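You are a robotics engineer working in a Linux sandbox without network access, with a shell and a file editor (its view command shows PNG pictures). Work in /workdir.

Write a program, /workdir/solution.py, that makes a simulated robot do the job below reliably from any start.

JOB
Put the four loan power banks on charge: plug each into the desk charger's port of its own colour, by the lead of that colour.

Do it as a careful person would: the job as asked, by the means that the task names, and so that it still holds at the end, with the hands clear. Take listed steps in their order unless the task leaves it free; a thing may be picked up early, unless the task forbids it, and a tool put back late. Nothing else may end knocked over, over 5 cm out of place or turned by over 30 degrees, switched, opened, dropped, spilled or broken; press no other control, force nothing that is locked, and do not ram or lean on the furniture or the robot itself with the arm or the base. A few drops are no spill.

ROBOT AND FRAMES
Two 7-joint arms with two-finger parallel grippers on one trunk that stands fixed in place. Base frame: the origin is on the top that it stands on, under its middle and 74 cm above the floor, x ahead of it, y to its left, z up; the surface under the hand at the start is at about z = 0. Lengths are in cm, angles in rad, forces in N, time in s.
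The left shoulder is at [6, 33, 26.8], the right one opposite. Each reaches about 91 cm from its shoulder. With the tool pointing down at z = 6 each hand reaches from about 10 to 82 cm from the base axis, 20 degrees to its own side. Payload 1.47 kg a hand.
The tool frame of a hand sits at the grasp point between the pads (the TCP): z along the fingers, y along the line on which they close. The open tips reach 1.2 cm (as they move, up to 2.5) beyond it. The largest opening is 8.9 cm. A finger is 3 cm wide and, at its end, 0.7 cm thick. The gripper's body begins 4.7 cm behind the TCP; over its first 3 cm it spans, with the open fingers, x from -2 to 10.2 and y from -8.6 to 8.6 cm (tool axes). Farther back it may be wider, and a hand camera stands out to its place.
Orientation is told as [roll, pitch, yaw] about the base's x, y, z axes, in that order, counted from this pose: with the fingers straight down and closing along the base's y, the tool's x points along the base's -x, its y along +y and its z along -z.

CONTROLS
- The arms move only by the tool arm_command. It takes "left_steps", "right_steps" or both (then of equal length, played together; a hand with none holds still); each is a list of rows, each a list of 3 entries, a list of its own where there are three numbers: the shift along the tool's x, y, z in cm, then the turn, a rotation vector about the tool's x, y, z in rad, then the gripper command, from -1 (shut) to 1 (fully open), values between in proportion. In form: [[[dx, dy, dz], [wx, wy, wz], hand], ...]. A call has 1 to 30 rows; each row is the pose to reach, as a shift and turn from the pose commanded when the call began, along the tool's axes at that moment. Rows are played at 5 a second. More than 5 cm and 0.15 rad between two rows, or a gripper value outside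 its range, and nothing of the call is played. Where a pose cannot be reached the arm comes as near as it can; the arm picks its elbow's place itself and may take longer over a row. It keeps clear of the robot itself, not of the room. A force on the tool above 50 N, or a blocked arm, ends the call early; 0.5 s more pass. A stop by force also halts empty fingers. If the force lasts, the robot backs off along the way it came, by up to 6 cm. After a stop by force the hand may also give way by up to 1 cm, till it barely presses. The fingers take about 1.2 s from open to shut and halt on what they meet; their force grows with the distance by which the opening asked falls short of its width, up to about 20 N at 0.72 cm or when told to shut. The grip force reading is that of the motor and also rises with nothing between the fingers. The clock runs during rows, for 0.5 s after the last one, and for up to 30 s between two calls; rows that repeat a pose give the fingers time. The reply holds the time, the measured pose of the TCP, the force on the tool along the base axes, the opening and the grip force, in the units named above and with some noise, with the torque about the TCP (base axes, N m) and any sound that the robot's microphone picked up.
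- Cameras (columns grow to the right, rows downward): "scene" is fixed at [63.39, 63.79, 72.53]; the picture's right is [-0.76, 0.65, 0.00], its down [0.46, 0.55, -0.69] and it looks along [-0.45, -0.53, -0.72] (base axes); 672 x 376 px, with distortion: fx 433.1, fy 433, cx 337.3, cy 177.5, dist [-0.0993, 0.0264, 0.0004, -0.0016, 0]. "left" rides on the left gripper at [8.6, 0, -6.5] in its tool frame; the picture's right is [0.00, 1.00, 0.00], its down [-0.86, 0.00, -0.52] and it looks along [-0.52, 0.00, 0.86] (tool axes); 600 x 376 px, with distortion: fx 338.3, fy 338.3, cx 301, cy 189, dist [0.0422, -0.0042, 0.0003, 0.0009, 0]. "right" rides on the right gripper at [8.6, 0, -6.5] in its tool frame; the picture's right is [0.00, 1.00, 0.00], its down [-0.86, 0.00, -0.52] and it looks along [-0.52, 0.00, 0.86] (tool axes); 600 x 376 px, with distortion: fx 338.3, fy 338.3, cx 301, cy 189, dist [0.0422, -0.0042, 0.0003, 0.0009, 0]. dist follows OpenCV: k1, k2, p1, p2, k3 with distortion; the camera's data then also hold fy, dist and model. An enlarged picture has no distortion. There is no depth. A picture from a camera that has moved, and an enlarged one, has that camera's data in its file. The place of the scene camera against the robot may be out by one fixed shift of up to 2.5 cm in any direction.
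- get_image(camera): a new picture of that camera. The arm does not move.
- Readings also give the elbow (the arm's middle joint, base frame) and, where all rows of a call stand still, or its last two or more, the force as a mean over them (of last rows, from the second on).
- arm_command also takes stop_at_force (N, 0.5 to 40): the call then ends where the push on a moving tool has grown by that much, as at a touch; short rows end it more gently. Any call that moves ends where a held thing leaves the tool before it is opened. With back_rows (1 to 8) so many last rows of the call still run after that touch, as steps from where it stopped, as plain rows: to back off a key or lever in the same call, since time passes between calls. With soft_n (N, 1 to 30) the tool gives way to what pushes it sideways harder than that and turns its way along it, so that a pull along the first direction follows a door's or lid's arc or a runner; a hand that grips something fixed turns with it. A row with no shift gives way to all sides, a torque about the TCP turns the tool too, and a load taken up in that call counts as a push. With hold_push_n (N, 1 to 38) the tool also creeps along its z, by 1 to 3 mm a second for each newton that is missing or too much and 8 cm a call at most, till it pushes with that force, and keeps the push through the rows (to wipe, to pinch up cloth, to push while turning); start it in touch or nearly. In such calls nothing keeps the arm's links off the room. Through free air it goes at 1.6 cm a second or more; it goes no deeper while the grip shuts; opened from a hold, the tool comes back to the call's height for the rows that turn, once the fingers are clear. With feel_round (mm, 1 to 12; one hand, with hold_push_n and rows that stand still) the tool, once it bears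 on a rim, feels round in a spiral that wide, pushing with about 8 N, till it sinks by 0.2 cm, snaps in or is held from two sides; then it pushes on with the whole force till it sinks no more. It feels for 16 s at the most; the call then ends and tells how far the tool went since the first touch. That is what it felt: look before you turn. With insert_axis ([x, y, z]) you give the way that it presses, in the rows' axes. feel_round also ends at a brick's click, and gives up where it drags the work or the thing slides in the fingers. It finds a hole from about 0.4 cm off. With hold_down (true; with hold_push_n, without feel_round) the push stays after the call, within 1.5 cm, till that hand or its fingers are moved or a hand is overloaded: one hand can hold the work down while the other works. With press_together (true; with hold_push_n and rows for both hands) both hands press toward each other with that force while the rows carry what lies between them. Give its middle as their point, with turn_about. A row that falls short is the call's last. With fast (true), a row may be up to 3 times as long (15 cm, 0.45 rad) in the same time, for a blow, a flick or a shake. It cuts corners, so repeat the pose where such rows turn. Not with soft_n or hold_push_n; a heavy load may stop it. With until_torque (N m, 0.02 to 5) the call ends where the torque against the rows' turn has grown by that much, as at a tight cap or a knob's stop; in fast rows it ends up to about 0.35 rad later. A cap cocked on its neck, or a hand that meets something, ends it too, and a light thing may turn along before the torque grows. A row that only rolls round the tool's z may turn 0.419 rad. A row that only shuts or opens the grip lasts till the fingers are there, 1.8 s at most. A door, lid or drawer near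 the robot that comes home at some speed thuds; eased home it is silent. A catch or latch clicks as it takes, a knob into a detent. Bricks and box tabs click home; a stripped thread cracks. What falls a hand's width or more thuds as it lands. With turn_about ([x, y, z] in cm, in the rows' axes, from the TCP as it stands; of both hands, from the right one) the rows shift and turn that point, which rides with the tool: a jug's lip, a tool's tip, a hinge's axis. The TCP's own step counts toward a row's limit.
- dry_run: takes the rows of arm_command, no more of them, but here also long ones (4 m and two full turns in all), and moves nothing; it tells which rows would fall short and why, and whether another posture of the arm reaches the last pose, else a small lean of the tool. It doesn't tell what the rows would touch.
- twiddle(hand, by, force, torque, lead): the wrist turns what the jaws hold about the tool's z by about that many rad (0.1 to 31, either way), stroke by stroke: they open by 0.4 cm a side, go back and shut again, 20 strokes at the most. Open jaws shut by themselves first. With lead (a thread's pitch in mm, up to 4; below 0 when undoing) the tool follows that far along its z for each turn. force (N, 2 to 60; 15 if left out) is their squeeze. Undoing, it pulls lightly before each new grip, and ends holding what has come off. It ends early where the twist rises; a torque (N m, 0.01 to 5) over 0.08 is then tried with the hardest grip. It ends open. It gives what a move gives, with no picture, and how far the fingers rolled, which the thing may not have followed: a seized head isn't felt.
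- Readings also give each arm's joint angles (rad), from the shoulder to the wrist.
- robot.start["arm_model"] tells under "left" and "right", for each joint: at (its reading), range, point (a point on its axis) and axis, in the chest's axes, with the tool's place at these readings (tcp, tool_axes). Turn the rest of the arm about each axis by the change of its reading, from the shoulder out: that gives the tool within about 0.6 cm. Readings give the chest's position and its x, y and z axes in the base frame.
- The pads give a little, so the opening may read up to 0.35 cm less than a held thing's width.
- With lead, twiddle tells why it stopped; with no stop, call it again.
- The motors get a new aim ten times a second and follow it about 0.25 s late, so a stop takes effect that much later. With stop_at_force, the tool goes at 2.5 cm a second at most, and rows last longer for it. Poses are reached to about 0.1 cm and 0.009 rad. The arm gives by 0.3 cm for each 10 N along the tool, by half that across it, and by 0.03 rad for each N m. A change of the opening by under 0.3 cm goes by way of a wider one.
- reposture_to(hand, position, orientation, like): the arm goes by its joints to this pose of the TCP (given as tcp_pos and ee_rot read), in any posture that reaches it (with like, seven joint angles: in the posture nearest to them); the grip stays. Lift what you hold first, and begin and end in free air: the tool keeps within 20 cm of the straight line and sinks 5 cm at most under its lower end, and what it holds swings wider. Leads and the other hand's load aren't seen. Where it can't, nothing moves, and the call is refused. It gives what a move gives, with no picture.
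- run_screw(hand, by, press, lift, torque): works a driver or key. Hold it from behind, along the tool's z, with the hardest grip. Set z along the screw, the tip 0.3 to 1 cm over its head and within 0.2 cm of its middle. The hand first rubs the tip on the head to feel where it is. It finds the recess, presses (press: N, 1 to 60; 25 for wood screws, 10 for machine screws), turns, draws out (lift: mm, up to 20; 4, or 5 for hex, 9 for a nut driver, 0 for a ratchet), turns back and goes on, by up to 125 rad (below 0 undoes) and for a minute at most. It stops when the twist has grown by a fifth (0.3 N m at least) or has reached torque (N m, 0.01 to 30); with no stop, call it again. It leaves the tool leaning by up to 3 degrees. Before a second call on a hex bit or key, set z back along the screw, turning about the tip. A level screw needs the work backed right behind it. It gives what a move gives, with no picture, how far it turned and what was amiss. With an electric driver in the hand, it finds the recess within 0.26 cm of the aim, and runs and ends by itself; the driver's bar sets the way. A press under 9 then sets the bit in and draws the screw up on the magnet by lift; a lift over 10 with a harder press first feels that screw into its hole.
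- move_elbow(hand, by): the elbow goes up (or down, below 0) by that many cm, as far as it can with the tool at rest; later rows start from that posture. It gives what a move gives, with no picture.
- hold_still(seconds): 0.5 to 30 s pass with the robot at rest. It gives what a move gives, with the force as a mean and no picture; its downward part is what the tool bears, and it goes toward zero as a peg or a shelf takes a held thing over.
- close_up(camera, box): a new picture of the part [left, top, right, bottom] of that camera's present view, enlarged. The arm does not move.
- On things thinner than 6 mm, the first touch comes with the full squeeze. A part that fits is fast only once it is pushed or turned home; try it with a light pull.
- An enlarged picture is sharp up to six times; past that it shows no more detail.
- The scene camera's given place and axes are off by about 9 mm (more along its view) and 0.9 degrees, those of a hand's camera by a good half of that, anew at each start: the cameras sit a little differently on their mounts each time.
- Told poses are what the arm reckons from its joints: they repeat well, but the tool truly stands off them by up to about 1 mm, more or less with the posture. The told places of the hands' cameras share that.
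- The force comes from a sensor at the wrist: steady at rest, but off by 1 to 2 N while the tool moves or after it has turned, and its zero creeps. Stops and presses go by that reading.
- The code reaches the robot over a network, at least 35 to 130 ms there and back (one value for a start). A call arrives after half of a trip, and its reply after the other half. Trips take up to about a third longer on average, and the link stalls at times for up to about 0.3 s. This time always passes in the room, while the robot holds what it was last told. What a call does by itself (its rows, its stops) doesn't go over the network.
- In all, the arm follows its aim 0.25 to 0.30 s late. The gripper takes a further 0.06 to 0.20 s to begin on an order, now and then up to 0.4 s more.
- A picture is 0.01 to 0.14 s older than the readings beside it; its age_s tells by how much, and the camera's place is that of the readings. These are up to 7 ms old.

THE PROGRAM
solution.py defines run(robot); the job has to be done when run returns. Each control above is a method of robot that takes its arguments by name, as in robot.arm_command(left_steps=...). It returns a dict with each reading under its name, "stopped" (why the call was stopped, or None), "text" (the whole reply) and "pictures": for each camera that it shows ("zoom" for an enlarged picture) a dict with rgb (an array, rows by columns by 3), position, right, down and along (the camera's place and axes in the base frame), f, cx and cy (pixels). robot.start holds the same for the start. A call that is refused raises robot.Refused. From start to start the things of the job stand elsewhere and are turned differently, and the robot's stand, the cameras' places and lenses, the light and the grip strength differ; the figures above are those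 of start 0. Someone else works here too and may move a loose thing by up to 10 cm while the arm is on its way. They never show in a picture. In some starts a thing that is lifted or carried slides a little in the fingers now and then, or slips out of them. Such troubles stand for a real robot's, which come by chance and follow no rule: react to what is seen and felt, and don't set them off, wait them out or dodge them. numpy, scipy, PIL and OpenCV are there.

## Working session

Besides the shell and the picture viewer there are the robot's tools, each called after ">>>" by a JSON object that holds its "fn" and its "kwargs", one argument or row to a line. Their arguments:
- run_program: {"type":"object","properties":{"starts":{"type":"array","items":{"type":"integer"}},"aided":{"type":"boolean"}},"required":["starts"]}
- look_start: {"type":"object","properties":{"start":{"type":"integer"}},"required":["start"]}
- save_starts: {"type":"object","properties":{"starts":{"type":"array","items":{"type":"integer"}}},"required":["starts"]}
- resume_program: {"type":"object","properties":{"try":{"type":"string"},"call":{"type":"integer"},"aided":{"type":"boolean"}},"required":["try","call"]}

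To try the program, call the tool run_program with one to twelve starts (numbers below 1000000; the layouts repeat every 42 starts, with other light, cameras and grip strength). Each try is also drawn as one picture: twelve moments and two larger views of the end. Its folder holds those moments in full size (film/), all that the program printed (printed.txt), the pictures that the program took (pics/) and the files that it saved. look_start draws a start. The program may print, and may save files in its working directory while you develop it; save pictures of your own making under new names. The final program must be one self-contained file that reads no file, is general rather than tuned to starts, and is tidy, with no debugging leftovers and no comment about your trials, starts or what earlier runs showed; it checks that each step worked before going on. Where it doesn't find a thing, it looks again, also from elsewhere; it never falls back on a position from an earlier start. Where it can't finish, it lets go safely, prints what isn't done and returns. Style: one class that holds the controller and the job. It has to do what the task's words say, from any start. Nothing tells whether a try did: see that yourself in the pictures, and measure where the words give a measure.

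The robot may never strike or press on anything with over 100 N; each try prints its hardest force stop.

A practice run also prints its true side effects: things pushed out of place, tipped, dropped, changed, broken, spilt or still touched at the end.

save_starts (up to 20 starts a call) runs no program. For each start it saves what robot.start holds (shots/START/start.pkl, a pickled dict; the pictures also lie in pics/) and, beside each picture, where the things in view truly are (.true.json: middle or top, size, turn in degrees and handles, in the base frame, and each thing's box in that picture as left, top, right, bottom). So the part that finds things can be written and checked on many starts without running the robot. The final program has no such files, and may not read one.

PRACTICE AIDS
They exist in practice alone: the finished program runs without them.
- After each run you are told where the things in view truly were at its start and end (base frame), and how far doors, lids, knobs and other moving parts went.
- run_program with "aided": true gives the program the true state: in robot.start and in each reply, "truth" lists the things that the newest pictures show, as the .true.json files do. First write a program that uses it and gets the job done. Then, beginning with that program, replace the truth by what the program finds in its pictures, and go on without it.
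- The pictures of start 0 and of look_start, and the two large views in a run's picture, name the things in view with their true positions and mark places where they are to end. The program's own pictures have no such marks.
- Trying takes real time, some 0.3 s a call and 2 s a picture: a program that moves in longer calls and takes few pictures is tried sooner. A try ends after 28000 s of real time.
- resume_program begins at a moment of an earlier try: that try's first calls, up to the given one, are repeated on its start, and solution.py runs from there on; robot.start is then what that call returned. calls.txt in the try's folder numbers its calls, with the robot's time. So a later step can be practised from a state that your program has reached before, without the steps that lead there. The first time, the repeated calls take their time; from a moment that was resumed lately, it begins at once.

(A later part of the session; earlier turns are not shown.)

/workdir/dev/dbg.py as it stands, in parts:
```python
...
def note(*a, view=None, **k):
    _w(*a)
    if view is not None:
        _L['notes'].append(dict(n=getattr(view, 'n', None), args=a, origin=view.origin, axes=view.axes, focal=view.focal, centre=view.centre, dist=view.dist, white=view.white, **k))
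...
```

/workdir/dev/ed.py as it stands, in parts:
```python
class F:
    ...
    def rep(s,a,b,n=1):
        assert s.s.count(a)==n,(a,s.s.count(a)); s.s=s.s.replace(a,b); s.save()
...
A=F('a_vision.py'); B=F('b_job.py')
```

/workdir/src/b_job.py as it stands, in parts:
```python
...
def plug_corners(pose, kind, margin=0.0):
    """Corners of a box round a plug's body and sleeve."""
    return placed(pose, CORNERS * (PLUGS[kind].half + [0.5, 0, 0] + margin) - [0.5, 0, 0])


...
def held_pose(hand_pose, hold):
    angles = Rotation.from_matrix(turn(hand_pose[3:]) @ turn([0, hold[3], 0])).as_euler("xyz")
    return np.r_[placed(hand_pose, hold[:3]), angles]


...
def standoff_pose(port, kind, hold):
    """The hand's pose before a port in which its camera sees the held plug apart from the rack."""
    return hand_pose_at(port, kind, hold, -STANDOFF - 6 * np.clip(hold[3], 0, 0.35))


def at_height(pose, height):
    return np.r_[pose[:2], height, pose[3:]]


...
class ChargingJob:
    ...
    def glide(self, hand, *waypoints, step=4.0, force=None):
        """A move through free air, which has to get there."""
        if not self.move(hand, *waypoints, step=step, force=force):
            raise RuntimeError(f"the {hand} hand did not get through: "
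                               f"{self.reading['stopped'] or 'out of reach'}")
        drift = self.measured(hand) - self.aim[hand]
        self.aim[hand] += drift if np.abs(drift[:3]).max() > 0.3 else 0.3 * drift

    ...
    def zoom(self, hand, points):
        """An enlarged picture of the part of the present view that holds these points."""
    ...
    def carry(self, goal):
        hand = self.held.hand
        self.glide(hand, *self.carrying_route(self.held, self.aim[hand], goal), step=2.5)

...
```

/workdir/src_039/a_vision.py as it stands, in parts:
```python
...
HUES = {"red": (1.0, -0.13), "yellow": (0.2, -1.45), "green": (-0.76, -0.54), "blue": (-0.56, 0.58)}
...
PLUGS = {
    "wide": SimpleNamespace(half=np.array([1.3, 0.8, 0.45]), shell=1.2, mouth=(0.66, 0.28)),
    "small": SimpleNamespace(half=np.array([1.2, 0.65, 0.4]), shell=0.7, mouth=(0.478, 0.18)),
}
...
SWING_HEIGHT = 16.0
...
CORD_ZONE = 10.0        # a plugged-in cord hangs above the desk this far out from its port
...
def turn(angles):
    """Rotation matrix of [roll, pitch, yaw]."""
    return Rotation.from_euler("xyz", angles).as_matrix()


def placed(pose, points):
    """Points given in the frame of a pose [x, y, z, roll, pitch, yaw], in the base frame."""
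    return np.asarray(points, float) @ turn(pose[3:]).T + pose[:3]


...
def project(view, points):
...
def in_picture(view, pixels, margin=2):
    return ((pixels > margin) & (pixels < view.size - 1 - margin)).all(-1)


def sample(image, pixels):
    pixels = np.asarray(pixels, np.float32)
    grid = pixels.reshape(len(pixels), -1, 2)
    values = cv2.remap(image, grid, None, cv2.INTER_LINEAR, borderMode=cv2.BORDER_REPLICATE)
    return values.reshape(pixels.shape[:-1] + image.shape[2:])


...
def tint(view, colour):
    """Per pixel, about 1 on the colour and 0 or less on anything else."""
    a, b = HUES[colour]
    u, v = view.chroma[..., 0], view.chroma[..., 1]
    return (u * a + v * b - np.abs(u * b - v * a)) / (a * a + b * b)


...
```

```bash
cd /workdir && sed -n 760,1031p src/b_job.py
```

```text
        height = plug.pose[2] + lying_height(plug.kind, plug.pose[3]) + FINGER_REACH
        top = np.r_[plug.pose[:2], height, 0, 0, yaw]
        for ahead, aside in product(np.arange(1.2, -2, -0.2), (0, -0.8, 0.8, -1.5, 1.5)):
            pose = np.r_[placed(top, [ahead, aside, 0]), top[3:]]
            if self.fits(pose, 0.4):
                break
        else:
            return False
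        hand, pose = min(product(SIDE, pose + np.outer([0, 1, -1], [0, 0, 0, 0, 0, np.pi])),
                         key=lambda way: self.strain(*way) + self.radius(*way) / 100)
        note("slide out", *plug.key, plug.pose, hand, ahead, aside)  #DBG
        self.bad_places[plug.key].append(plug.pose)
        self.travel(hand, at_height(pose, HOVER_HEIGHT), 0.4)
        self.glide(hand, at_height(pose, pose[2] + 0.6), step=0.5, force=5)
        lowest = min(height, 2 * PLUGS[plug.kind].half[2] + FINGER_REACH) - 0.45     # it may roll flat
        if self.move(hand, at_height(pose, lowest), step=0.1, force=2):
            raise RuntimeError("the fingertips did not meet the plug")
        # The plug follows for less than half of the stroke.
        stroke = np.r_[turn([0, 0, yaw]) @ [max(1.5, 3 + 1.6 * ahead), 0, 0], 0, 0, 0]
        self.play(hand, list(np.linspace(self.aim[hand], self.aim[hand] - stroke, 14)), hold_push_n=3)
        self.aim[hand] = self.measured(hand)
        return True

    def dislodge(self, plug):
        """Free a plug that cannot be gripped as it lies."""
        self.misses[plug.key] = 0
        for colour in self.waiting():
            if (np.linalg.norm(plug.cords[colour] - plug.pose[:3], axis=1) < 1.5).sum() > 5:
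                self.connect(colour)    # which takes its cord off this plug
                return
        tries = sum(np.linalg.norm(place[:2] - plug.pose[:2]) < 0.7 for place in self.bad_places[plug.key])
        if tries > 1 or self.rack_distance(plug.pose[:3]) > 6 or not self.slide_out(plug):
            self.tug(plug)

    def carrying_route(self, grip, start, goal):
        """Waypoints that take a held plug low over the desk, round the hanging cords, to a pose."""
        up, back = self.lifted(start)
        (x, first, _), (_, last, _) = within(self.rack, [back[:3], goal[:3]])
        bend, via = 0.7 * first + 0.3 * last, []
        if abs(last - first) > 22:
            via = [(min(x, -16), bend), (-14, last)]
            towing = (grip.plug.colour, MATE[grip.plug.kind]) not in self.seated
            if towing and any(min(first, last) < self.ports[key] < max(first, last) for key in self.seated):
                # A wide berth, a little past the port, leaves the trailing plug clear of the cords.
                end = np.clip(goal[1] + 12 * np.sign(last - first), -18, 18) - self.rack[1]
                via = [(TOWING_LANE, bend), (TOWING_LANE, end)]
        via = [placed(self.rack, [*corner, 0])[:2] for corner in via]
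        return [up, *self.route(grip.hand, back, upright(goal, CARRY_HEIGHT), via), goal]

    def carry(self, goal):
        hand = self.held.hand
        self.glide(hand, *self.carrying_route(self.held, self.aim[hand], goal), step=2.5)

    def hand_over(self):
        """Pass a plug that is held on edge to the other hand, which then holds it flat; gives that hold."""
        grip, giver, taker = self.held, self.held.hand, OTHER[self.held.hand]
        width = 2 * PLUGS[grip.plug.kind].half[1]
        giving, taking, hold = self.meeting(grip, self.fresh_hold())
        self.carry(giving)
        self.swing(taker, drawn_back(taking, 10))
        self.set_grip(taker, width + 1.4)
        arrived = self.move(taker, taking, step=0.5, force=5)
        note("taker", arrived, within(taking, self.measured(taker)[:3]), self.reading["stopped"])  #DBG
        self.look(taker)  #DBG
        taken = arrived and self.set_grip(taker, 0) > width - 0.2
        note("hand over", giver, hold, self.reading[f"{taker}_opening"], self.reading[f"{taker}_force"])  #DBG
        self.let_go(giver if taken else taker, 10)
        self.held = make_grip(taker, make_plug(*grip.plug.key, upright(taking, 0)), taking) if taken else grip
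        self.park(giver if taken else taker)
        if not taken:
            raise RuntimeError("the other hand did not get hold of the plug")
        self.glide(taker, upright(taking, taking[2]))
        return hold

    def measure_hold(self, hand, colour, kind, expected, felt):
        """See how the plug sits in the fingers: its place (hand frame) and pitch."""
        if not self.grips_across(hand, 2 * PLUGS[kind].half[1]):
            raise RuntimeError("the plug has slipped from the grip")
        pose = self.measured(hand)
        view = self.zoom(hand, plug_corners(held_pose(pose, expected), kind, 0.6))
        hold = fit_hold(view, pose, colour, kind, expected, felt)
        note("hold", colour, kind, hold, None if hold is None else hold - expected, view=view, plug=(held_pose(pose, expected if hold is None else hold), kind), data=(pose, expected, felt))  #DBG
        if hold is None:
            raise RuntimeError("the plug cannot be made out in the fingers")
        overhang = hold[0] + PLUGS[kind].half[0] - FINGER_HALF_WIDTH
        juts_out = 0.1 + 1.8 * max(0, -hold[3]) < overhang < 1.6
        if not juts_out or abs(hold[3]) > 0.35 or hold[2] < -FINGER_REACH - 0.2:
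            raise RuntimeError("the plug sits badly in the fingers")
        return hold

    def depth_in(self, hand, port, kind, hold):
        shape = PLUGS[kind]
        tip = placed(held_pose(self.measured(hand), hold), [shape.half[0] + shape.shell, 0, 0])
        return within(port, tip)[0]

    def insert(self, hold):
        """Line the held plug up with its port, push it home and let go."""
        hand, (colour, kind) = self.held.hand, self.held.plug.key
        port, felt = self.port(colour, kind, hand), False
        # An arm that reaches across swerves outward as it pushes, so it aims a little short.
        short = 0.001 * (self.shoulder[hand][1] - port[1])
        for aside, up in PROBES:
            hold = self.measure_hold(hand, colour, kind, hold, felt)
            self.glide(hand, hand_pose_at(port, kind, hold, -0.95), step=1)
            view = self.zoom(hand, placed(port, CORNERS * [0, 1.2, 0.8]))
            seen = find_port(view, port, kind, 0.3)
            note("port", colour, kind, None if seen is None else seen - port, view=view, port=(port if seen is None else seen, kind))  #DBG
            port = port if seen is None else seen
            ready = hand_pose_at(port, kind, hold, -0.35, short + aside * SIDE[hand], up)
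            self.glide(hand, ready, step=1)
            if self.press_home(hand, port, kind, hold):
                note("seated", colour, kind, hand, (aside, up), within(seated_pose(port, kind), held_pose(self.measured(hand), hold)[:3]))  #DBG
                self.seated.add((colour, kind))
                self.goes[colour, kind] = 0
                self.let_go(hand)
                return
            # Where the tip met the face tells how far the plug really juts out.
            depth = self.depth_in(hand, port, kind, hold) - PAD_GIVE
            felt = -0.8 < depth < 0.35
            self.glide(hand, ready, step=0.4)
            self.glide(hand, standoff_pose(port, kind, hold), step=1)
            if felt:
                hold = hold - np.r_[turn([0, hold[3], 0]) @ [depth, 0, 0], 0]
        raise RuntimeError("the plug does not go into its port")

    def press_home(self, hand, port, kind, hold):
        """Push the held plug toward its port, harder if it binds; True if it snapped in."""
        shell, inward = PLUGS[kind].shell, turn(port[3:])[:, 0]
        self.heard = self.heard.replace("snap", "")
        for force in (18, 26):
            way = max(0, shell - self.depth_in(hand, port, kind, hold)) + ARM_GIVE * force
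            self.move(hand, self.aim[hand] + np.r_[way * inward, 0, 0, 0], step=0.15, force=force)
            note("press", force, self.depth_in(hand, port, kind, hold), self.heard, self.reading[f"{hand}_force"])  #DBG
            depth = self.depth_in(hand, port, kind, hold)
            binds = depth < shell - 0.03 or inward @ self.reading[f"{hand}_force"] > 2
            if not binds if "snap" in self.heard else depth < 0.25:
                break
        return "snap" in self.heard

    def reseat(self, key):
        """Square a plug that sits loose or askew in its port between the fingers, and push it home."""
        plug = make_plug(*key, self.loose.pop(key))
        hand = "left" if self.ports[key] > 0 else "right"
        port = self.port(*key, hand)
        plug.pose = np.r_[placed(port, within(port, plug.pose[:3]) * [1, 0, 0]), port[3:]]
        grip = make_grip(hand, plug, grip_pose(plug))
        self.travel(hand, at_height(grip.pose, HOVER_HEIGHT), PORT_OPENING)
        self.close_on(grip, PORT_OPENING, 2 * CORD_WIDTH)
        self.press_home(hand, port, plug.kind, self.fresh_hold())
        self.seated.add(key)
        self.squared.add(key)
        self.let_go(hand)

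    def fetch(self, plug, plugging):
        """Take a plug to its port, or else to where it is easier to take from."""
        grip = self.approach(self.grip_options(plug, plugging))
        if grip:
            plug = self.inspect(grip.hand, plug)
            grip = self.approach(self.grip_options(plug, plugging))
        if not grip:
            self.dislodge(plug)
            return
        self.close_on(grip, grip_opening(plug), 2 * CORD_WIDTH)
        square = self.grips_across(grip.hand, 2 * PLUGS[plug.kind].half[1 + on_edge(plug)])
        if not square:
            self.bad_places[plug.key].append(plug.pose)
        if square and grip.direct:
            hold = self.hand_over() if on_edge(plug) else self.fresh_hold()
            self.carry(standoff_pose(self.port(*plug.key, self.held.hand), plug.kind, hold))
            self.insert(hold)
        else:
            self.lay_down()

    def recover(self):
        """After a failed step, lay down what the fingers may still hold."""
        hand = self.held.hand
        self.last_seen[self.held.plug.key] = self.aim[hand][:3] * [1, 1, 0]
        try:
            if self.reading[f"{hand}_opening"] > CORD_WIDTH / 2:
                self.lay_down()
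        except self.failures as reason:
            print(f"laying the lead down: {reason}")
        if self.held:
            self.let_go(hand)

    def managed(self, step, *arguments):
        """Do a step; gives whether it worked, and leaves the fingers empty if not."""
        try:
            step(*arguments)
            return True
        except self.failures as reason:
            print(step.__name__, *arguments, f"failed: {reason}")
        if self.held:
            self.recover()
        return False

    def attempt(self, colour):
        """One go at a lead: a plug into its port, or to where the next go has it easier."""
        key = max((key for key in self.missing() if key[0] == colour), key=lambda key: key in self.loose)
        if key in self.loose:
            self.reseat(key)
            return
        plugs = self.search(colour, self.expected_place(*key))
        if not plugs:
            self.tug(make_plug(*key, np.r_[self.expected_place(*key), 0, 0, 0]))
            return
        plug, staging = self.next_plug(plugs)
        self.goes[plug.key] += 1
        try:
            self.fetch(plug, not staging)
        except (RuntimeError, self.robot.Refused):
            self.misses[plug.key] += 1
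            raise
        self.misses[plug.key] = 0

    def connect(self, colour):
        """Plug in both ends of a lead, or leave it for the next round if that keeps failing."""
        self.served.add(colour)
        setbacks = 0
        for _ in range(ATTEMPTS):
            setbacks += not self.managed(self.attempt, colour)
            if "pop" in self.heard:
                self.managed(self.check_ports)
            if setbacks == PATIENCE or not self.unplugged(colour):
                return

    # ------------------------------------------------------------ the job

    def missing(self):
        return [key for key in product(HUES, PLUGS) if key not in self.seated]

    def check_ports(self):
        """Look from two sides whether each plug that was pushed in still sits flush and straight."""
        self.heard = ""
        for hand, side in SIDE.items():
            views = {key: [] for key in self.seated if self.ports[key] * side > 0}
            for aside in (3, 24) if views else ():
                self.travel(hand, np.r_[placed(self.rack, [1, aside * side, 25]), 0, 0.4, 0.25 * side], 0.4)
                for (colour, kind), seen in views.items():
                    home = seated_pose(self.port(colour, kind, hand), kind)
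                    seen.append(self.zoom(hand, plug_corners(home, kind, 1.0)))
            for key, seen in views.items():
                port = self.port(*key, hand)
                pose, home = judge_seat(seen, port, *key)
                if not home or key not in self.squared and (np.abs(pose - port)[4:] > SKEW).any():
                    print(f"{key[1]} {key[0]} plug: it does not sit flush in its port")
                    self.seated.remove(key)
                    if pose is not None:
                        self.loose[key] = pose

    def work(self):
        """Connect the leads in rounds; True once every plug is seen to be home."""
        for _ in range(ROUNDS):
            self.served.clear()
            while self.waiting():
                self.connect(self.next_lead())
            if self.managed(self.check_ports) and not self.missing():
                return True
        return False

    def run(self):
        done = any(self.managed(self.survey) for _ in range(PATIENCE)) and self.work()
        for hand in SIDE:
            self.managed(self.park, hand)
        for colour, kind in self.missing():
            print(f"not done: the {kind} {colour} plug is not in its port")
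        if not self.missing():
            print("all four power banks are on charge" if done else "not done: the last look at the plugs")


def run(robot):
    ChargingJob(robot).run()
```

```bash
cd /workdir && cat src/a_vision.py
```

```text
"""Put four power banks on charge, each by the lead and charger port of its colour.

The printed patches of the charger locate the rack and calibrate the hand
cameras. Each plug is then found on the desk, gripped by its sides, measured in
the fingers and pushed into its port until it snaps. Lengths are in cm.
"""
from collections import Counter, defaultdict
from functools import partial
from itertools import combinations, product
from operator import attrgetter, itemgetter
from types import SimpleNamespace

import cv2
import numpy as np
from scipy import ndimage
from scipy.optimize import least_squares
from scipy.spatial import cKDTree
from scipy.spatial.transform import Rotation

SIDE = {"left": 1, "right": -1}
OTHER = {"left": "right", "right": "left"}

# Log ratios (red to green, blue to green) of white, and of each colour against it.
WHITE = (0.02, -0.04)
HUES = {"red": (1.0, -0.13), "yellow": (0.2, -1.45), "green": (-0.76, -0.54), "blue": (-0.56, 0.58)}

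# Half sizes of a plug's body, the length of its metal shell, and the half
# sizes of the dark mouth of the port that takes it.
PLUGS = {
    "wide": SimpleNamespace(half=np.array([1.3, 0.8, 0.45]), shell=1.2, mouth=(0.66, 0.28)),
    "small": SimpleNamespace(half=np.array([1.2, 0.65, 0.4]), shell=0.7, mouth=(0.478, 0.18)),
}
MATE = {"wide": "small", "small": "wide"}
ROUNDING = 0.2
SLEEVE_RADIUS = 0.28
CORD_WIDTH = 0.28
LEAD_SPAN = 30.0        # how far apart a lead's plugs get without a pull on the cord
RIM = 0.08
SKEW = (0.1, 0.055)     # pitch and yaw beyond which a plug sits askew in its port
CORNERS = np.array(list(product((-1, 1), repeat=3)))

# The rack, in a frame at the middle of the charger's row of ports, x inward.
PORT_HEIGHT = 4.2
CHARGER_PORTS = (np.arange(4) - 1.5) * 3.4
BANK_PORTS = (-23.5, -14.5, 14.5, 23.5)
PATCH_HALF_WIDTH = 1.3
TOP_PATCH_X = (0.395, 2.385)
TOP_PATCH_Z = 1.613
FRONT_PATCH_X = 0.04
FRONT_PATCH_TOP = 1.28
RACK_PLAN = ((0.0, 16.0), (-29.4, 29.4))
PAINTED_BOX = ((-0.15, 16.0), (-27.5, 27.5), (-1.35, 1.75))
# Front, half width and top of the charger, the row of banks, the base and the clamps.
RACK_BLOCKS = ((0.0, 7.6, 1.6), (0.0, 27.3, 1.2), (0.5, 29.4, -1.2), (6.0, 28.8, 1.9))

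# The hand, in a frame at the TCP: x away from its camera, z up the fingers.
TO_TOOL = np.diag([-1.0, 1.0, -1.0])
CAMERA_PLACE = np.array([-8.6, 0.0, 6.5])
CAMERA_AXIS = np.array([0.517, 0.0, -0.856])
FINGER_REACH = 2.53
FINGER_HALF_WIDTH = 1.6
# Heights above the fingertips, and how thick a finger with its linkage is there.
FINGER_PROFILE = ((0.0, 1.0, 4.5, 5.3, 5.8, 7.1), (0.75, 1.4, 1.4, 2.15, 2.85, 5.2))
FULL_OPENING = 8.89
GRIP_PLAY = 1.1         # the fingers come down this much wider than a plug
CORD_OPENING = 2.1
PORT_OPENING = 2.5      # as far as the plugs in the next ports let the fingers open
DESK_GRIP = 2.62        # height of the TCP with the fingertips just off the desk
GRIP_DEPTH = 2.2        # a held plug's axis lies this far below the TCP
OVERHANG = 0.45         # and its body juts out of the fingers by this much
# Grips, as shifts along a plug: the one for plugging in, then by its nose and by its rear.
GRIP_SHIFTS = (0.0, 2.2, -1.25)
PAD_GIVE = 0.1          # by which a held plug gives way when its tip meets something
HANDOVER_GAP = 0.3      # between the fingers of two hands that hold one plug

REACH = (19.0, 68.0)    # of an upright hand at desk level, from its shoulder
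ELBOW_HELP = 0.5        # rad by which the elbow may extend the wrist's range
ARM_GIVE = 0.07         # cm of extra travel for each newton that a push is to reach
SWING_HEIGHT = 16.0
HOVER_HEIGHT = 11.0
CARRY_HEIGHT = 8.8
HANDOVER_PLACE = (-11.5, 7.3)       # x and z in the rack's frame
TOWING_LANE = -23.5     # x in the rack's frame
CORD_ZONE = 10.0        # a plugged-in cord hangs above the desk this far out from its port
STANDOFF = 2.3          # from plug tip to port while the grip is measured
LOOKOUTS = ((-6, 20), (-13, 7), (1, 33), (1, 7))    # in the rack's frame, to a hand's own side
ATTEMPTS = 10           # at one lead in a row
PATIENCE = 3            # of them may fail
ROUNDS = 4
# Offsets, to the hand's own side and upward, at which a port is tried in turn.
PROBES = ((0, 0.07), (0, 0.07), (0.1, 0.07), (0, 0.3), (0, -0.15), (-0.13, 0.1))


def turn(angles):
    """Rotation matrix of [roll, pitch, yaw]."""
    return Rotation.from_euler("xyz", angles).as_matrix()


def placed(pose, points):
    """Points given in the frame of a pose [x, y, z, roll, pitch, yaw], in the base frame."""
    return np.asarray(points, float) @ turn(pose[3:]).T + pose[:3]


def within(pose, points):
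    """Points given in the base frame, in the frame of a pose."""
    return (np.asarray(points, float) - pose[:3]) @ turn(pose[3:])


def wrapped(angle):
    return (angle + np.pi) % (2 * np.pi) - np.pi


def unit(vectors):
    return vectors / np.linalg.norm(vectors, axis=-1, keepdims=True)


# ---------------------------------------------------------------- cameras

def make_view(picture, mount, white):
    """A picture with its camera model, corrected for mount error and colour cast."""
    left, _, right = np.linalg.svd([picture["right"], picture["down"], picture["along"]])
    rgb = np.asarray(picture["rgb"], np.float32)
    view = SimpleNamespace(
        rgb=rgb, size=np.array(rgb.shape[1::-1]),
        chroma=chroma(cv2.GaussianBlur(rgb, (0, 0), 0.8)) - np.float32(white),
        told_origin=np.array(picture["position"], float), told_axes=left @ right,
        focal=np.array([picture["f"], picture.get("fy", picture["f"])], float),
        centre=np.array([picture["cx"], picture["cy"]], float),
        dist=np.array(picture.get("dist", np.zeros(5)), float))
    return remount(view, mount)


def remount(view, mount):
    """Apply a mount error: a shift and a rotation vector in the camera's axes."""
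    view.origin = view.told_origin + mount[:3] @ view.told_axes
    view.axes = Rotation.from_rotvec(mount[3:]).as_matrix() @ view.told_axes
    return view


def project(view, points):
    seen = (np.asarray(points, float) - view.origin) @ view.axes.T
    depth = np.maximum(seen[..., 2], 0.5)
    x, y = seen[..., 0] / depth, seen[..., 1] / depth
    k1, k2, p1, p2, k3 = view.dist
    r = np.minimum(x * x + y * y, 2.0)
    gain = 1 + r * (k1 + r * (k2 + r * k3))
    bent = np.stack([x * gain + 2 * p1 * x * y + p2 * (r + 2 * x * x),
                     y * gain + 2 * p2 * x * y + p1 * (r + 2 * y * y)], -1)
    return bent * view.focal + view.centre


def on_level(view, pixels, height):
    """Where the rays through the pixels meet a level plane."""
    (fx, fy), (cx, cy) = view.focal, view.centre
    matrix = np.array([[fx, 0, cx], [0, fy, cy], [0, 0, 1]])
    flat = cv2.undistortPoints(np.array(pixels, float).reshape(-1, 1, 2), matrix, view.dist)[:, 0]
    rays = np.c_[flat, np.ones(len(flat))] @ view.axes
    return view.origin + rays * ((height - view.origin[2]) / np.minimum(rays[:, 2:], -0.05))


def scale_at(view, point):
    """Pixels per cm at a point."""
    return view.focal[0] / max((point - view.origin) @ view.axes[2], 1.0)


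def in_picture(view, pixels, margin=2):
    return ((pixels > margin) & (pixels < view.size - 1 - margin)).all(-1)


def sample(image, pixels):
    pixels = np.asarray(pixels, np.float32)
    grid = pixels.reshape(len(pixels), -1, 2)
    values = cv2.remap(image, grid, None, cv2.INTER_LINEAR, borderMode=cv2.BORDER_REPLICATE)
    return values.reshape(pixels.shape[:-1] + image.shape[2:])


def chroma(rgb):
    logs = np.log(rgb + 8)
    return logs[..., ::2] - logs[..., 1:2]


def tint(view, colour):
    """Per pixel, about 1 on the colour and 0 or less on anything else."""
    a, b = HUES[colour]
    u, v = view.chroma[..., 0], view.chroma[..., 1]
    return (u * a + v * b - np.abs(u * b - v * a)) / (a * a + b * b)


def colour_mask(view, colour, level=0.38):
    return (tint(view, colour) > level).astype(np.uint8)


def colour_at(view, points):
    """The colour that the picture shows at these points, or None."""
    pixels = project(view, points)
    if not in_picture(view, pixels).all():
        return None
    strength = {colour: np.median(sample(tint(view, colour), pixels)) for colour in HUES}
    best = max(strength, key=strength.get)
    return best if strength[best] > 0.25 else None


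def blank_out(mask, view, points):
    """Clear the part of a mask that the convex hull of some points covers."""
    pixels = project(view, points[(points - view.origin) @ view.axes[2] > 1])
    if len(pixels):
        cv2.fillConvexPoly(mask, cv2.convexHull(np.round(pixels).astype(np.int32)), 0)


# ---------------------------------------------------------------- the rack

def top_patches():
    return np.array([(np.mean(TOP_PATCH_X), y, TOP_PATCH_Z) for y in CHARGER_PORTS])


def solid_patches(view, colour):
    """The level place and the pixel of each spot of a colour that is shaped like a top patch."""
    _, labels, stats, centres = cv2.connectedComponentsWithStats(colour_mask(view, colour))
    for index in np.flatnonzero(stats[1:, 4] >= 20) + 1:
        rows, columns = np.nonzero(labels == index)
        hull = cv2.convexHull(np.c_[columns, rows])[:, 0]
        outline = on_level(view, hull, PORT_HEIGHT + TOP_PATCH_Z)
        middle, sides, _ = cv2.minAreaRect(outline[:, :2].astype(np.float32))
        solid = stats[index, 4] > 0.95 * cv2.contourArea(hull)
        if solid and 1.5 < min(sides) < 2.7 and 2.0 < max(sides) < 3.3:
            yield np.array(middle), centres[index]


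def find_charger(view):
    """Rough rack pose and port colours, or None. Cords may lie over two of the four patches."""
    spots = sorted((place for colour in HUES for place, _ in solid_patches(view, colour)),
                   key=lambda place: place[1])
    for first, second in sorted(combinations(spots, 2), key=lambda pair: pair[0][1] - pair[1][1]):
        across = second - first
        for start, end in combinations(top_patches(), 2):
            if abs(np.linalg.norm(across) - np.linalg.norm(end - start)) < 0.5:
                pose = np.array([0, 0, PORT_HEIGHT, 0, 0, np.arctan2(-across[0], across[1])])
                pose[:2] = (first + second - placed(pose, start + end)[:2]) / 2
                colours = [colour_at(view, placed(pose, patch + CORNERS * [0.6, 0.8, 0]))
                           for patch in top_patches()]
                if set(colours) == set(HUES):
                    return pose, colours
    return None


def patch_centres(view, rack, colours):
    """Pairs of a top patch's middle (rack frame) and its pixel, given a rough pose of the rack."""
    for colour, patch in zip(colours, top_patches()):
        spots = [(np.linalg.norm(place - placed(rack, patch)[:2]), pixel)
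                 for place, pixel in solid_patches(view, colour)]
        distance, pixel = min(spots, key=itemgetter(0), default=(np.inf, None))
        if distance < 6:
            yield patch, pixel


def charger_edges():
    """Points on the borders of the charger's patches and the borders' directions."""
    near, far = TOP_PATCH_X
    lines = []
    for y in CHARGER_PORTS:
        sides = (y - PATCH_HALF_WIDTH, y + PATCH_HALF_WIDTH)
        for x, z in ((near, TOP_PATCH_Z), (far, TOP_PATCH_Z), (FRONT_PATCH_X, FRONT_PATCH_TOP)):
            lines.append([(x, side, z) for side in sides])
        for side in sides:
            lines.append([(near, side, TOP_PATCH_Z), (far, side, TOP_PATCH_Z)])
            lines.append([(FRONT_PATCH_X, side, -0.8), (FRONT_PATCH_X, side, FRONT_PATCH_TOP)])
    start, end = np.array(lines).transpose(1, 0, 2)
    shares = np.linspace(0.15, 0.85, 5)
    points = np.concatenate([start + share * (end - start) for share in shares])
    return points, np.tile(unit(end - start), (len(shares), 1))


def find_edges(view, points, directions, reach):
    """The strongest edge across each model edge: pixels, normals and which are valid."""
    pixels = project(view, points)
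    along = unit(project(view, points + 0.01 * directions) - pixels)
    normals = along[:, ::-1] * [1, -1]
    offsets = np.arange(-reach - 2, reach + 2.01, 0.25)
    scan = pixels[:, None] + offsets[:, None] * normals[:, None]
    profile = np.mean([sample(view.rgb, scan + k * along[:, None]) for k in (-1, 0, 1)], axis=0)
    slope = np.linalg.norm(ndimage.gaussian_filter1d(profile, 3, axis=1, order=1), axis=2)
    peak = slope[:, 8:-8].argmax(1) + 8
    before, top, after = (slope[np.arange(len(peak)), peak + k] for k in (-1, 0, 1))
    fine = 0.5 * (before - after) / np.minimum(before - 2 * top + after, -1e-6)
    shift = offsets[peak] + 0.25 * np.clip(fine, -1, 1)
    valid = (top > 1.5) & (top >= before) & (top >= after) & in_picture(view, pixels, reach + 3)
    return pixels + shift[:, None] * normals, normals, valid


def fit_charger(views, rack, colours):
    """Mount error of a camera and pose of the rack from several views, or None."""
    def pose_of(x):
        return np.r_[x[6:9], 0, 0, x[9]]

    def priors(x):
        return np.r_[x[:3] / 1.0, x[3:6] / 0.02, (x[8] - PORT_HEIGHT) / 0.1]

    def centre_errors(x):
        return np.concatenate([project(remount(view, x[:6]), placed(pose_of(x), patch)) - pixel
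                               for view, patch, pixel in centres] + [priors(x)])

    def edge_points(x, index):
        return placed(pose_of(x), points) + x[10 + 3 * index:13 + 3 * index]

    def edge_errors(x):
        errors = []
        for index, (view, (pixels, normals, valid)) in enumerate(zip(views, found)):
            offsets = project(remount(view, x[:6]), edge_points(x, index)) - pixels
            errors.append((offsets * normals).sum(1)[valid])
        return np.concatenate(errors + [0.3 * priors(x), x[10:] / 0.07])

    centres = [(view, *pair) for view in views for pair in patch_centres(view, rack, colours)]
    if len(centres) < 9:
        return None
    x = least_squares(centre_errors, np.r_[np.zeros(6), rack[:3], rack[5]], loss="soft_l1", f_scale=2).x
    # Each view gets a small shift of its own, for the arm's error in that posture.
    x = np.r_[x, np.zeros(3 * len(views))]
    points, directions = charger_edges()
    for reach in (4, 2):
        found = [find_edges(remount(view, x[:6]), edge_points(x, index),
                            directions @ turn(pose_of(x)[3:]).T, reach)
                 for index, view in enumerate(views)]
        fit = least_squares(edge_errors, x, loss="soft_l1", f_scale=0.4, x_scale="jac", max_nfev=20)
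        x = fit.x
    if np.median(np.abs(fit.fun)) > 0.35 or len(fit.fun) < 0.6 * len(points) * len(views):
        return None
    return x[:6], pose_of(x)


def find_port(view, port, kind, reach):
    """Refine a port's pose within its face by the grey rim round its mouth, or None."""
    cell = 0.01
    mouth = np.array(PLUGS[kind].mouth)

    def grid(margin):
        counts = np.round((mouth + margin) / cell).astype(int)
        return np.meshgrid(*(np.arange(-n, n + 1) * cell for n in counts), indexing="ij")

    y, z = grid(2.5 * RIM)
    outside = np.maximum(np.abs(y) - mouth[0], np.abs(z) - mouth[1])
    template = cv2.GaussianBlur(np.float32((outside > 0) & (outside <= RIM)), (0, 0), 1.5)
    y, z = grid(2.5 * RIM + reach)
    face = sample(view.rgb, project(view, placed(port, np.stack([0 * y, y, z], -1))))
    grey = cv2.GaussianBlur(face, (0, 0), 1.0).min(2)
    ridges = cv2.morphologyEx(grey, cv2.MORPH_TOPHAT, np.ones((17, 17), np.uint8))
    match = cv2.matchTemplate(np.sqrt(ridges + 2), template, cv2.TM_CCOEFF_NORMED)
    best = np.array(np.unravel_index(match.argmax(), match.shape))
    shift = (best - (np.array(match.shape) - 1) / 2) * cell
    note("port match", match.max(), shift)  #DBG
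    if match.max() < 0.4 or np.abs(shift).max() > reach - cell:
        return None
    return np.r_[placed(port, [0, *shift]), port[3:]]


# ---------------------------------------------------------------- plugs

def distance_field(mask):
    """Pixels to the border of a mask, negative inside."""
    inside = cv2.distanceTransform(mask, cv2.DIST_L2, 5)
    outside = cv2.distanceTransform(1 - mask, cv2.DIST_L2, 5)
    field = np.clip(np.where(mask > 0, 0.5 - inside, outside - 0.5), -500, 500)
    return cv2.GaussianBlur(field.astype(np.float32), (0, 0), 1.0)


def plug_outline(view, pose, kind):
    """Points (plug frame) on the outline that a plug's body and sleeve show to a camera."""
    half = PLUGS[kind].half
    eye = within(pose, view.origin)
    core = CORNERS * (half - ROUNDING)
    ring = core[cv2.convexHull(np.float32(project(view, placed(pose, core))), returnPoints=False)[:, 0]]
    edges = np.roll(ring, -1, 0) - ring
    normals = unit(np.cross(ring - eye, edges))
    normals *= np.sign((normals * ring).sum(1))[:, None]
    body = [ring + ROUNDING * unit(normals + np.roll(normals, 1, 0))]
    for corner, edge, normal in zip(ring, edges, normals):
        count = int(np.linalg.norm(np.cross(edge, unit(eye))) / 0.25) + 1
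        body.append(corner + np.outer((np.arange(count) + 0.5) / count, edge) + ROUNDING * normal)
    body = np.concatenate(body)

    axis = np.outer(-half[0] - np.arange(0, 1.3, 0.15), [1, 0, 0])
    miss = np.linalg.norm(np.cross(unit(body - eye)[:, None], axis - eye), axis=2).min(1)
    flank = SLEEVE_RADIUS * unit(np.cross([1, 0, 0], eye))
    sleeve = np.concatenate([axis[1:7] + flank, axis[1:7] - flank])
    beyond_body = ((sleeve[:, None] - ring) * normals).sum(2).max(1) > ROUNDING + 0.1
    return np.concatenate([body[miss > SLEEVE_RADIUS + 0.12], sleeve[beyond_body]])


def outline_errors(view, field, pose, outline):
    """How far, in cm, each outline point lies from the border of the plug's colour."""
    pixels = project(view, placed(pose, outline))
    errors = ndimage.map_coordinates(field, pixels.T[::-1], float, order=1, mode="nearest")
    return errors / scale_at(view, pose[:3])


def fit_outline(sights, kind, pose_of, start, spread):
    """Fit the parameters of pose_of to (view, field) pairs; gives them and the mean misfit.

    spread tells how far each parameter is expected to lie from its start.
    """
    def misfits(x):
        pose = pose_of(x)
        return np.concatenate([outline_errors(view, field, pose, outline)
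                               for (view, field), outline in zip(sights, outlines)])

    def errors(x):
        scaled = misfits(x) / tolerance
        return np.r_[np.sign(scaled) * np.sqrt(np.log1p(scaled ** 2)), (x - start) / spread]

    x = start = np.array(start, float)
    for tolerance in (0.1, 0.03):
        outlines = [plug_outline(view, pose_of(x), kind) for view, _ in sights]
        x = least_squares(errors, x, max_nfev=25, ftol=1e-3).x
    return x, np.minimum(np.abs(misfits(x)), 0.15).mean()


def lying_height(kind, roll):
    half = PLUGS[kind].half
    return half[1] * abs(np.sin(roll)) + half[2] * abs(np.cos(roll))


def desk_map(view, mask, low, high, cell, height):
    """A mask as seen from straight above, and the place of each of its cells."""
    x, y = np.meshgrid(*(np.arange(a, b, cell) for a, b in zip(low, high)), indexing="ij")
    places = np.stack([x, y, np.full_like(x, height)], -1)
    pixels = project(view, places)
    return ((sample(np.float32(mask), pixels) > 0.5) & in_picture(view, pixels)).astype(np.uint8), places


def thick_spots(top, places, cell):
    """Places where a lead is thicker than its cord, the thickest first."""
    depth = cv2.GaussianBlur(cv2.distanceTransform(top, cv2.DIST_L2, 5) * cell, (0, 0), 0.35 / cell)
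    spots = []
    while depth.max() > 0.15 and len(spots) < 6:
        spot = places[np.unravel_index(depth.argmax(), depth.shape)]
        depth[np.linalg.norm(places - spot, axis=2) < 1.8] = 0
        spots.append(spot)
    return spots


def recognise_plug(view, mask, spot, kinds):
    """Misfit, kind and pose of the lying plug that best explains the colour round a spot."""
    cell = 0.08
    top, places = desk_map(view, mask, spot[:2] - 3.6, spot[:2] + 3.6, cell, 0.5)
    count = int(2.6 / cell)
    x, y = np.mgrid[-count:count + 1, -count:count + 1] * cell
    matches = []
    for yaw in np.arange(-np.pi, np.pi, np.pi / 18):
        ahead, aside = x * np.cos(yaw) + y * np.sin(yaw), np.abs(y * np.cos(yaw) - x * np.sin(yaw))
        shape = (np.abs(ahead) < 1.25) & (aside < 0.7) | (ahead < 0) & (aside < SLEEVE_RADIUS)
        template = np.where(shape, 1, -0.6) * ((ahead > -2.4) & (ahead < 2.0) & (aside < 1.2))
        match = cv2.matchTemplate(np.float32(top), np.float32(template), cv2.TM_CCORR)
        row, column = np.unravel_index(match.argmax(), match.shape)
        matches.append((match.max(), *places[row + count, column + count, :2], yaw))
    best = max(matches)
    rival = max(match for match in matches if abs(wrapped(match[3] - best[3])) > 0.8)

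    sights = [(view, distance_field(mask))]
    fits = []
    for match, kind, roll in product((best, rival), kinds, (0, np.pi / 2)):
        def pose_of(x):
            return np.array([x[0], x[1], lying_height(kind, roll), roll, 0, x[2]])
        x, misfit = fit_outline(sights, kind, pose_of, match[1:], np.ones(3))
        fits.append((misfit, kind, pose_of(x)))
    note("recognise", [(p[1][0], int(p[2][3]), round(float(p[0]), 3)) for p in fits])  #DBG
    # A plug seldom stands on its edge, so that has to fit clearly better.
    return min(fits, key=lambda fit: fit[0] + 0.01 * fit[2][3])


def measure_plug(sights, plug, kind):
    """Full pose and misfit of a plug, taken to be of a kind, from (view, field) pairs.

    Its cord may have rolled it, and may hold it anywhere on the line along which it was first seen.
    """
    fit = partial(fit_outline, sights, kind, np.array)
    upward = np.r_[(plug.eye - plug.pose[:3]) / plug.eye[2], 0, 0, 0]
    pose, _ = min((fit(plug.pose + rise * upward, [1, 1, 0.5, 0.03 + 0.1 * rise, 0.06 + 0.2 * rise, 1])
                   for rise in (0, 0.8, 1.8, 3.0)), key=itemgetter(1))
    fits = [fit(np.r_[pose[:3], roll, pose[4:]], [1, 1, 0.5, 0.08, 0.06, 1])
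            for roll in np.arange(-1, 3) * np.pi / 4]
    note("rolls", [(round(float(m), 3), round(float(p[3]), 2)) for p, m in fits])  #DBG
    return min(fits, key=itemgetter(1))


def fit_hold(view, hand_pose, colour, kind, expected, felt=False):
    """Place (hand frame) and pitch of a held plug from its front and rear edges, or None.

    One camera cannot tell how far away the plug is: that is kept as expected or,
    if the plug's forward place was felt, follows from it.
    """
    cell = 0.01
    half = PLUGS[kind].half
    eye = within(hand_pose, view.origin)
    ray = unit((expected[:3] - eye) * [1, 0, 1])
    across = np.cross(ray, [0, 1, 0])
    forward, sideways = np.arange(-2.2, 2.2, cell), np.arange(-1.3, 1.3, cell)
    plane = expected[:3] * [1, 0, 1] + forward[:, None, None] * across + sideways[:, None] * [0, 1, 0]
    image = sample(tint(view, colour), project(view, placed(hand_pose, plane)))
    aside = np.abs(sideways)
    level = np.median(image[np.ix_(np.abs(forward) < 0.8, aside < 0.3)])
    image = np.clip(image / np.clip(level, 0.3, 1), 0, 1)

    def borders(places, rising, falling, least, most):
        rise, fall = (np.convolve(profile, np.repeat([1, 0, -1], [6, 1, 6]) / 6, "valid")
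                      for profile in (rising, -falling))
        places = places[6:-6]
        span = places - places[:, None]
        strength = np.outer(rise.clip(0), fall.clip(0)) * ((span > least) & (span < most))
        return places[list(np.unravel_index(strength.argmax(), strength.shape))], strength.max()

    shoulders = image[:, aside < half[1]].mean(1) * half[1] / (half[1] - SLEEVE_RADIUS)
    spine = image[:, aside < 0.3].mean(1)
    # Colour that sets in again farther ahead belongs to the rack.
    spine[np.cumsum((forward > 0.3) & (spine < 0.1)) > 0] = 0
    shoulders, spine = ndimage.grey_closing([shoulders, spine], (1, 25))    # bridges highlights
    ends, strength = borders(forward, shoulders, spine, half[0], 2.2 * half[0])
    sleeve = image[np.abs(forward - ends[0] + 0.15) < 0.1].mean(0)
    flanks, _ = borders(sideways, sleeve, sleeve, 1.4 * SLEEVE_RADIUS, 2.6 * SLEEVE_RADIUS)
    # The fingers centre the plug, so a sideways offset is believed only in part.
    middle = 0.65 * np.clip(flanks.mean(), -0.2, 0.2)
    note("edges", ends, middle, strength)  #DBG
    if strength < 0.08:
        return None

    def hold_of(x):
        place = expected[:3] + x[0] * (np.array([0, 0, 1]) if felt else across)
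        return np.array([place[0], middle, place[2], x[1]])

    def errors(x):
        corner = turn([0, x[1], 0]) @ ((half - ROUNDING) * [1, 0, 1]) + ROUNDING * across
        sight = hold_of(x)[:3] + [-corner, corner] - eye
        return sight @ across / (sight @ ray) * ((expected[:3] - eye) @ ray) - ends

    return hold_of(least_squares(errors, np.zeros(2)).x)


def bare_shell(view, port, colour, kind):
    """How much of a plug's shell shows in front of its port; infinite if the port is empty."""
    half = PLUGS[kind].half
    out = np.arange(0.15, 2 * half[0] - 0.15, 0.05)
    pixels = project(view, placed(port, [[(-x, y, half[2]) for y in (-0.15, 0, 0.15)] for x in out]))
    shows = {name: np.median(sample(tint(view, name), pixels), axis=1) > 0.25 for name in HUES}
    covered = np.any(list(shows.values()), axis=0)
    if not shows[colour].any() or covered[out > PLUGS[kind].shell].mean() < 0.7:
        return np.inf
    return np.max(out[~covered & (out < PLUGS[kind].shell)], initial=0)
```

```bash
cd /workdir && cat dev/gap2.py; cat dev/build.sh; cat dev/ed.py; python3 dev/story.py 41 | grep -A40 316724 | head -70
```

```text
import sys,glob; sys.path.insert(0,'/workdir/dev')
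from ov import *
globals().update({k:v for k,v in G.items() if not k.startswith('__')})
out=[];tot=0
for d in sorted(glob.glob('/workdir/runs/0*/log.pkl')):
    run=d.split('/')[3]
    if int(run[:3])<21: continue
    L=pickle.load(open(d,'rb'))
    for i,N in enumerate(L['notes']):
        if N['args'][0]!='hold': continue
        tot+=1
        v,im=view_of(L,N); pose,kind=N['plug']; col=N['args'][1]
        ahead=PLUGS[kind].half[0]+np.arange(0,2,0.05)
        px=project(v,placed(pose,[[(x,y,0.3) for y in (-.45,0,.45)] for x in ahead]))
        sc={c:((sample(tint(v,c),px)>0.38)&in_picture(v,px)).sum(0) for c in HUES if c!=col}
        c=max(sc,key=lambda c:np.median(sc[c]))
        if np.median(sc[c])>0: out.append((run,N['n'],col,kind,c,sc[c],im))
print(tot,len(out))
for o in out: print(*o[:6])
mont([o[6] for o in out[:30]],6,'/workdir/v/t.png',0.4,[f'{o[0][1:3]}.{o[0][9:]}:{o[1]} {o[5]}' for o in out[:30]])
#!/bin/bash
cd /workdir
if [ "$1" = final ]; then cat src/a_vision.py src/b_job.py | grep -v '#DBG' > solution.py
else cat src/a_vision.py src/b_job.py dev/dbg.py $1 > solution.py; fi
python3 -c "import ast;ast.parse(open('solution.py').read())"
class F:
    def __init__(s,p): s.p='/workdir/src/'+p; s.s=open(s.p).read()
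    def sub(s,a,b,new):
        i=s.s.index(a); j=s.s.index(b,i) if b else len(s.s); s.s=s.s[:i]+new+s.s[j:]; s.save()
    def rep(s,a,b,n=1):
        assert s.s.count(a)==n,(a,s.s.count(a)); s.s=s.s.replace(a,b); s.save()
    def save(s): open(s.p,'w').write(s.s)
A=F('a_vision.py'); B=F('b_job.py')
start316724 476s: rs | rw | yw | ys | 186:gw R x0.8 o1.6 LAY | gw | 240:gs R x0.8 r-0.20 z0.3 o1.28 IN | 266:bw L x0.8 o1.6 LAY | bs | bw | 339: <small yellow plug: it does not sit flush in its port>
1_start3973 403s: ys | yw | rs | rw | gw | gs | 243:bw L x0.8 o1.61 LAY | 275:bs L x0.8 r-0.19 z0.3 o1.27 IN | bw
start442278 339s: rs | rw | ys | yw | gw | gs | 248:bs L x0.8 r-0.18 z0.3 o1.29 IN | bw
start464886 471s: rs | rw | ys | yw | 188:gs R x0.8 o1.29 LAY | gw | 246:gs R x0.8 r-0.18 z0.3 o1.29 IN | 272:bw L x0.8 o1.58 LAY | 304:bs L x0.8 r-0.17 z0.4 o1.25 IN | bw
start600575 403s: rs | rw | yw | ys | gw | 214:gs R x0.8 r-0.16 z0.1 o1.29 IN | 240:bw L x0.8 o1.6 LAY | 272:bs L x0.8 lean0.11 r0.36 z0.5 o1.29 IN | bw
start654074 445s: rs | rw | yw | ys | 180:gw R x0.8 o1.6 LAY | 210:gw L x0.8 r-0.03 z0.8 o1.6 IN | gs | 261:bw L x0.8 o1.6 LAY | 293:bs L x0.8 lean0.05 r0.33 z0.4 o1.27 IN | bw
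start754596 424s: rs | rw | ys | yw | 184:gw R x0.8 o1.61 LAY | gs | gw | 269:bw L x0.8 o1.61 LAY | bs | bw
start792918 429s: rs | rw | ys | 141:slide yw | 173:yw R x0.8 r-0.17 z0.8 o1.6 IN | gw | gs | 253:bw L x0.8 o1.6 LAY | bs | bw
start960268 493s: rs | rw | ys | 157:yw L x-1.4 o1.6 LAY | 184:yw L x-1.4 o1.6 LAY | 210:yw L x-1.4 o1.6 LAY | yw | gw | 301:gs R x0.8 r-0.18 z0.3 o1.27 IN | 331:bs L x0.8 lean0.07 r0.30 z0.4 o1.27 IN | bw
```

```bash
cd /workdir && cp -r src src_041 && PYTHONPATH=dev python3 - <<'E'
from ed import *
A.rep('''def bare_shell(view''','''def cord_ahead(view, pose, colour, kind):
    """Whether the cord of another lead runs across the nose of a held plug."""
    ahead = PLUGS[kind].half[0] + np.arange(0, 2, 0.05)
    pixels = project(view, placed(pose, [[(x, y, 0.3) for y in (-0.45, 0, 0.45)] for x in ahead]))
    return any(np.median(np.sum((sample(tint(view, name), pixels) > 0.38) & in_picture(view, pixels), 0)) > 4
               for name in HUES if name != colour)


def bare_shell(view''')
B.rep('''    def measure_hold(self''','''    def present(self, hold):
        """Carry the held plug before its port; anew from above if it has swept up another cord."""
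        hand, (colour, kind) = self.held.hand, self.held.plug.key
        port = self.port(colour, kind, hand)
        goal = standoff_pose(port, kind, hold)
        pose = held_pose(goal, hold)
        self.carry(goal)
        for distance in (CORD_ZONE, CORD_ZONE + 4):
            view = self.zoom(hand, plug_corners(pose, kind, 0.6))
            note("nose", colour, kind, cord_ahead(view, pose, colour, kind), view=view, plug=(pose, kind))  #DBG
            if not cord_ahead(view, pose, colour, kind):
                return
            back = goal - np.r_[distance * turn(port[3:])[:, 0], 0, 0, 0]
            self.glide(hand, back, at_height(back, SWING_HEIGHT), at_height(goal, SWING_HEIGHT), goal, step=2)

    def measure_hold(self''')
B.rep('''            self.carry(standoff_pose(self.port(*plug.key, self.held.hand), plug.kind, hold))
''','''            self.present(hold)
''')
E
dev/build.sh; python3 dev/gap2.py | tail -14
```

```text
999 12
021_start2 155 yellow small red [12 17 13]
022_start61 466 blue small green [28  9  8]
024_start118 176 yellow wide red [ 4 11  9]
024_start118 184 yellow wide red [0 1 6]
024_start118 212 yellow wide red [ 3 11  9]
024_start118 219 yellow wide red [12  9  0]
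025_start128 1063 yellow small red [ 0 12 12]
037_start48302 164 yellow small red [14 17 13]
037_start48302 172 yellow small red [13 19 13]
037_start48302 180 yellow small red [13 20 13]
037_start48302 187 yellow small red [13 20 14]
041_start316724 156 yellow small red [14 17 13]
```

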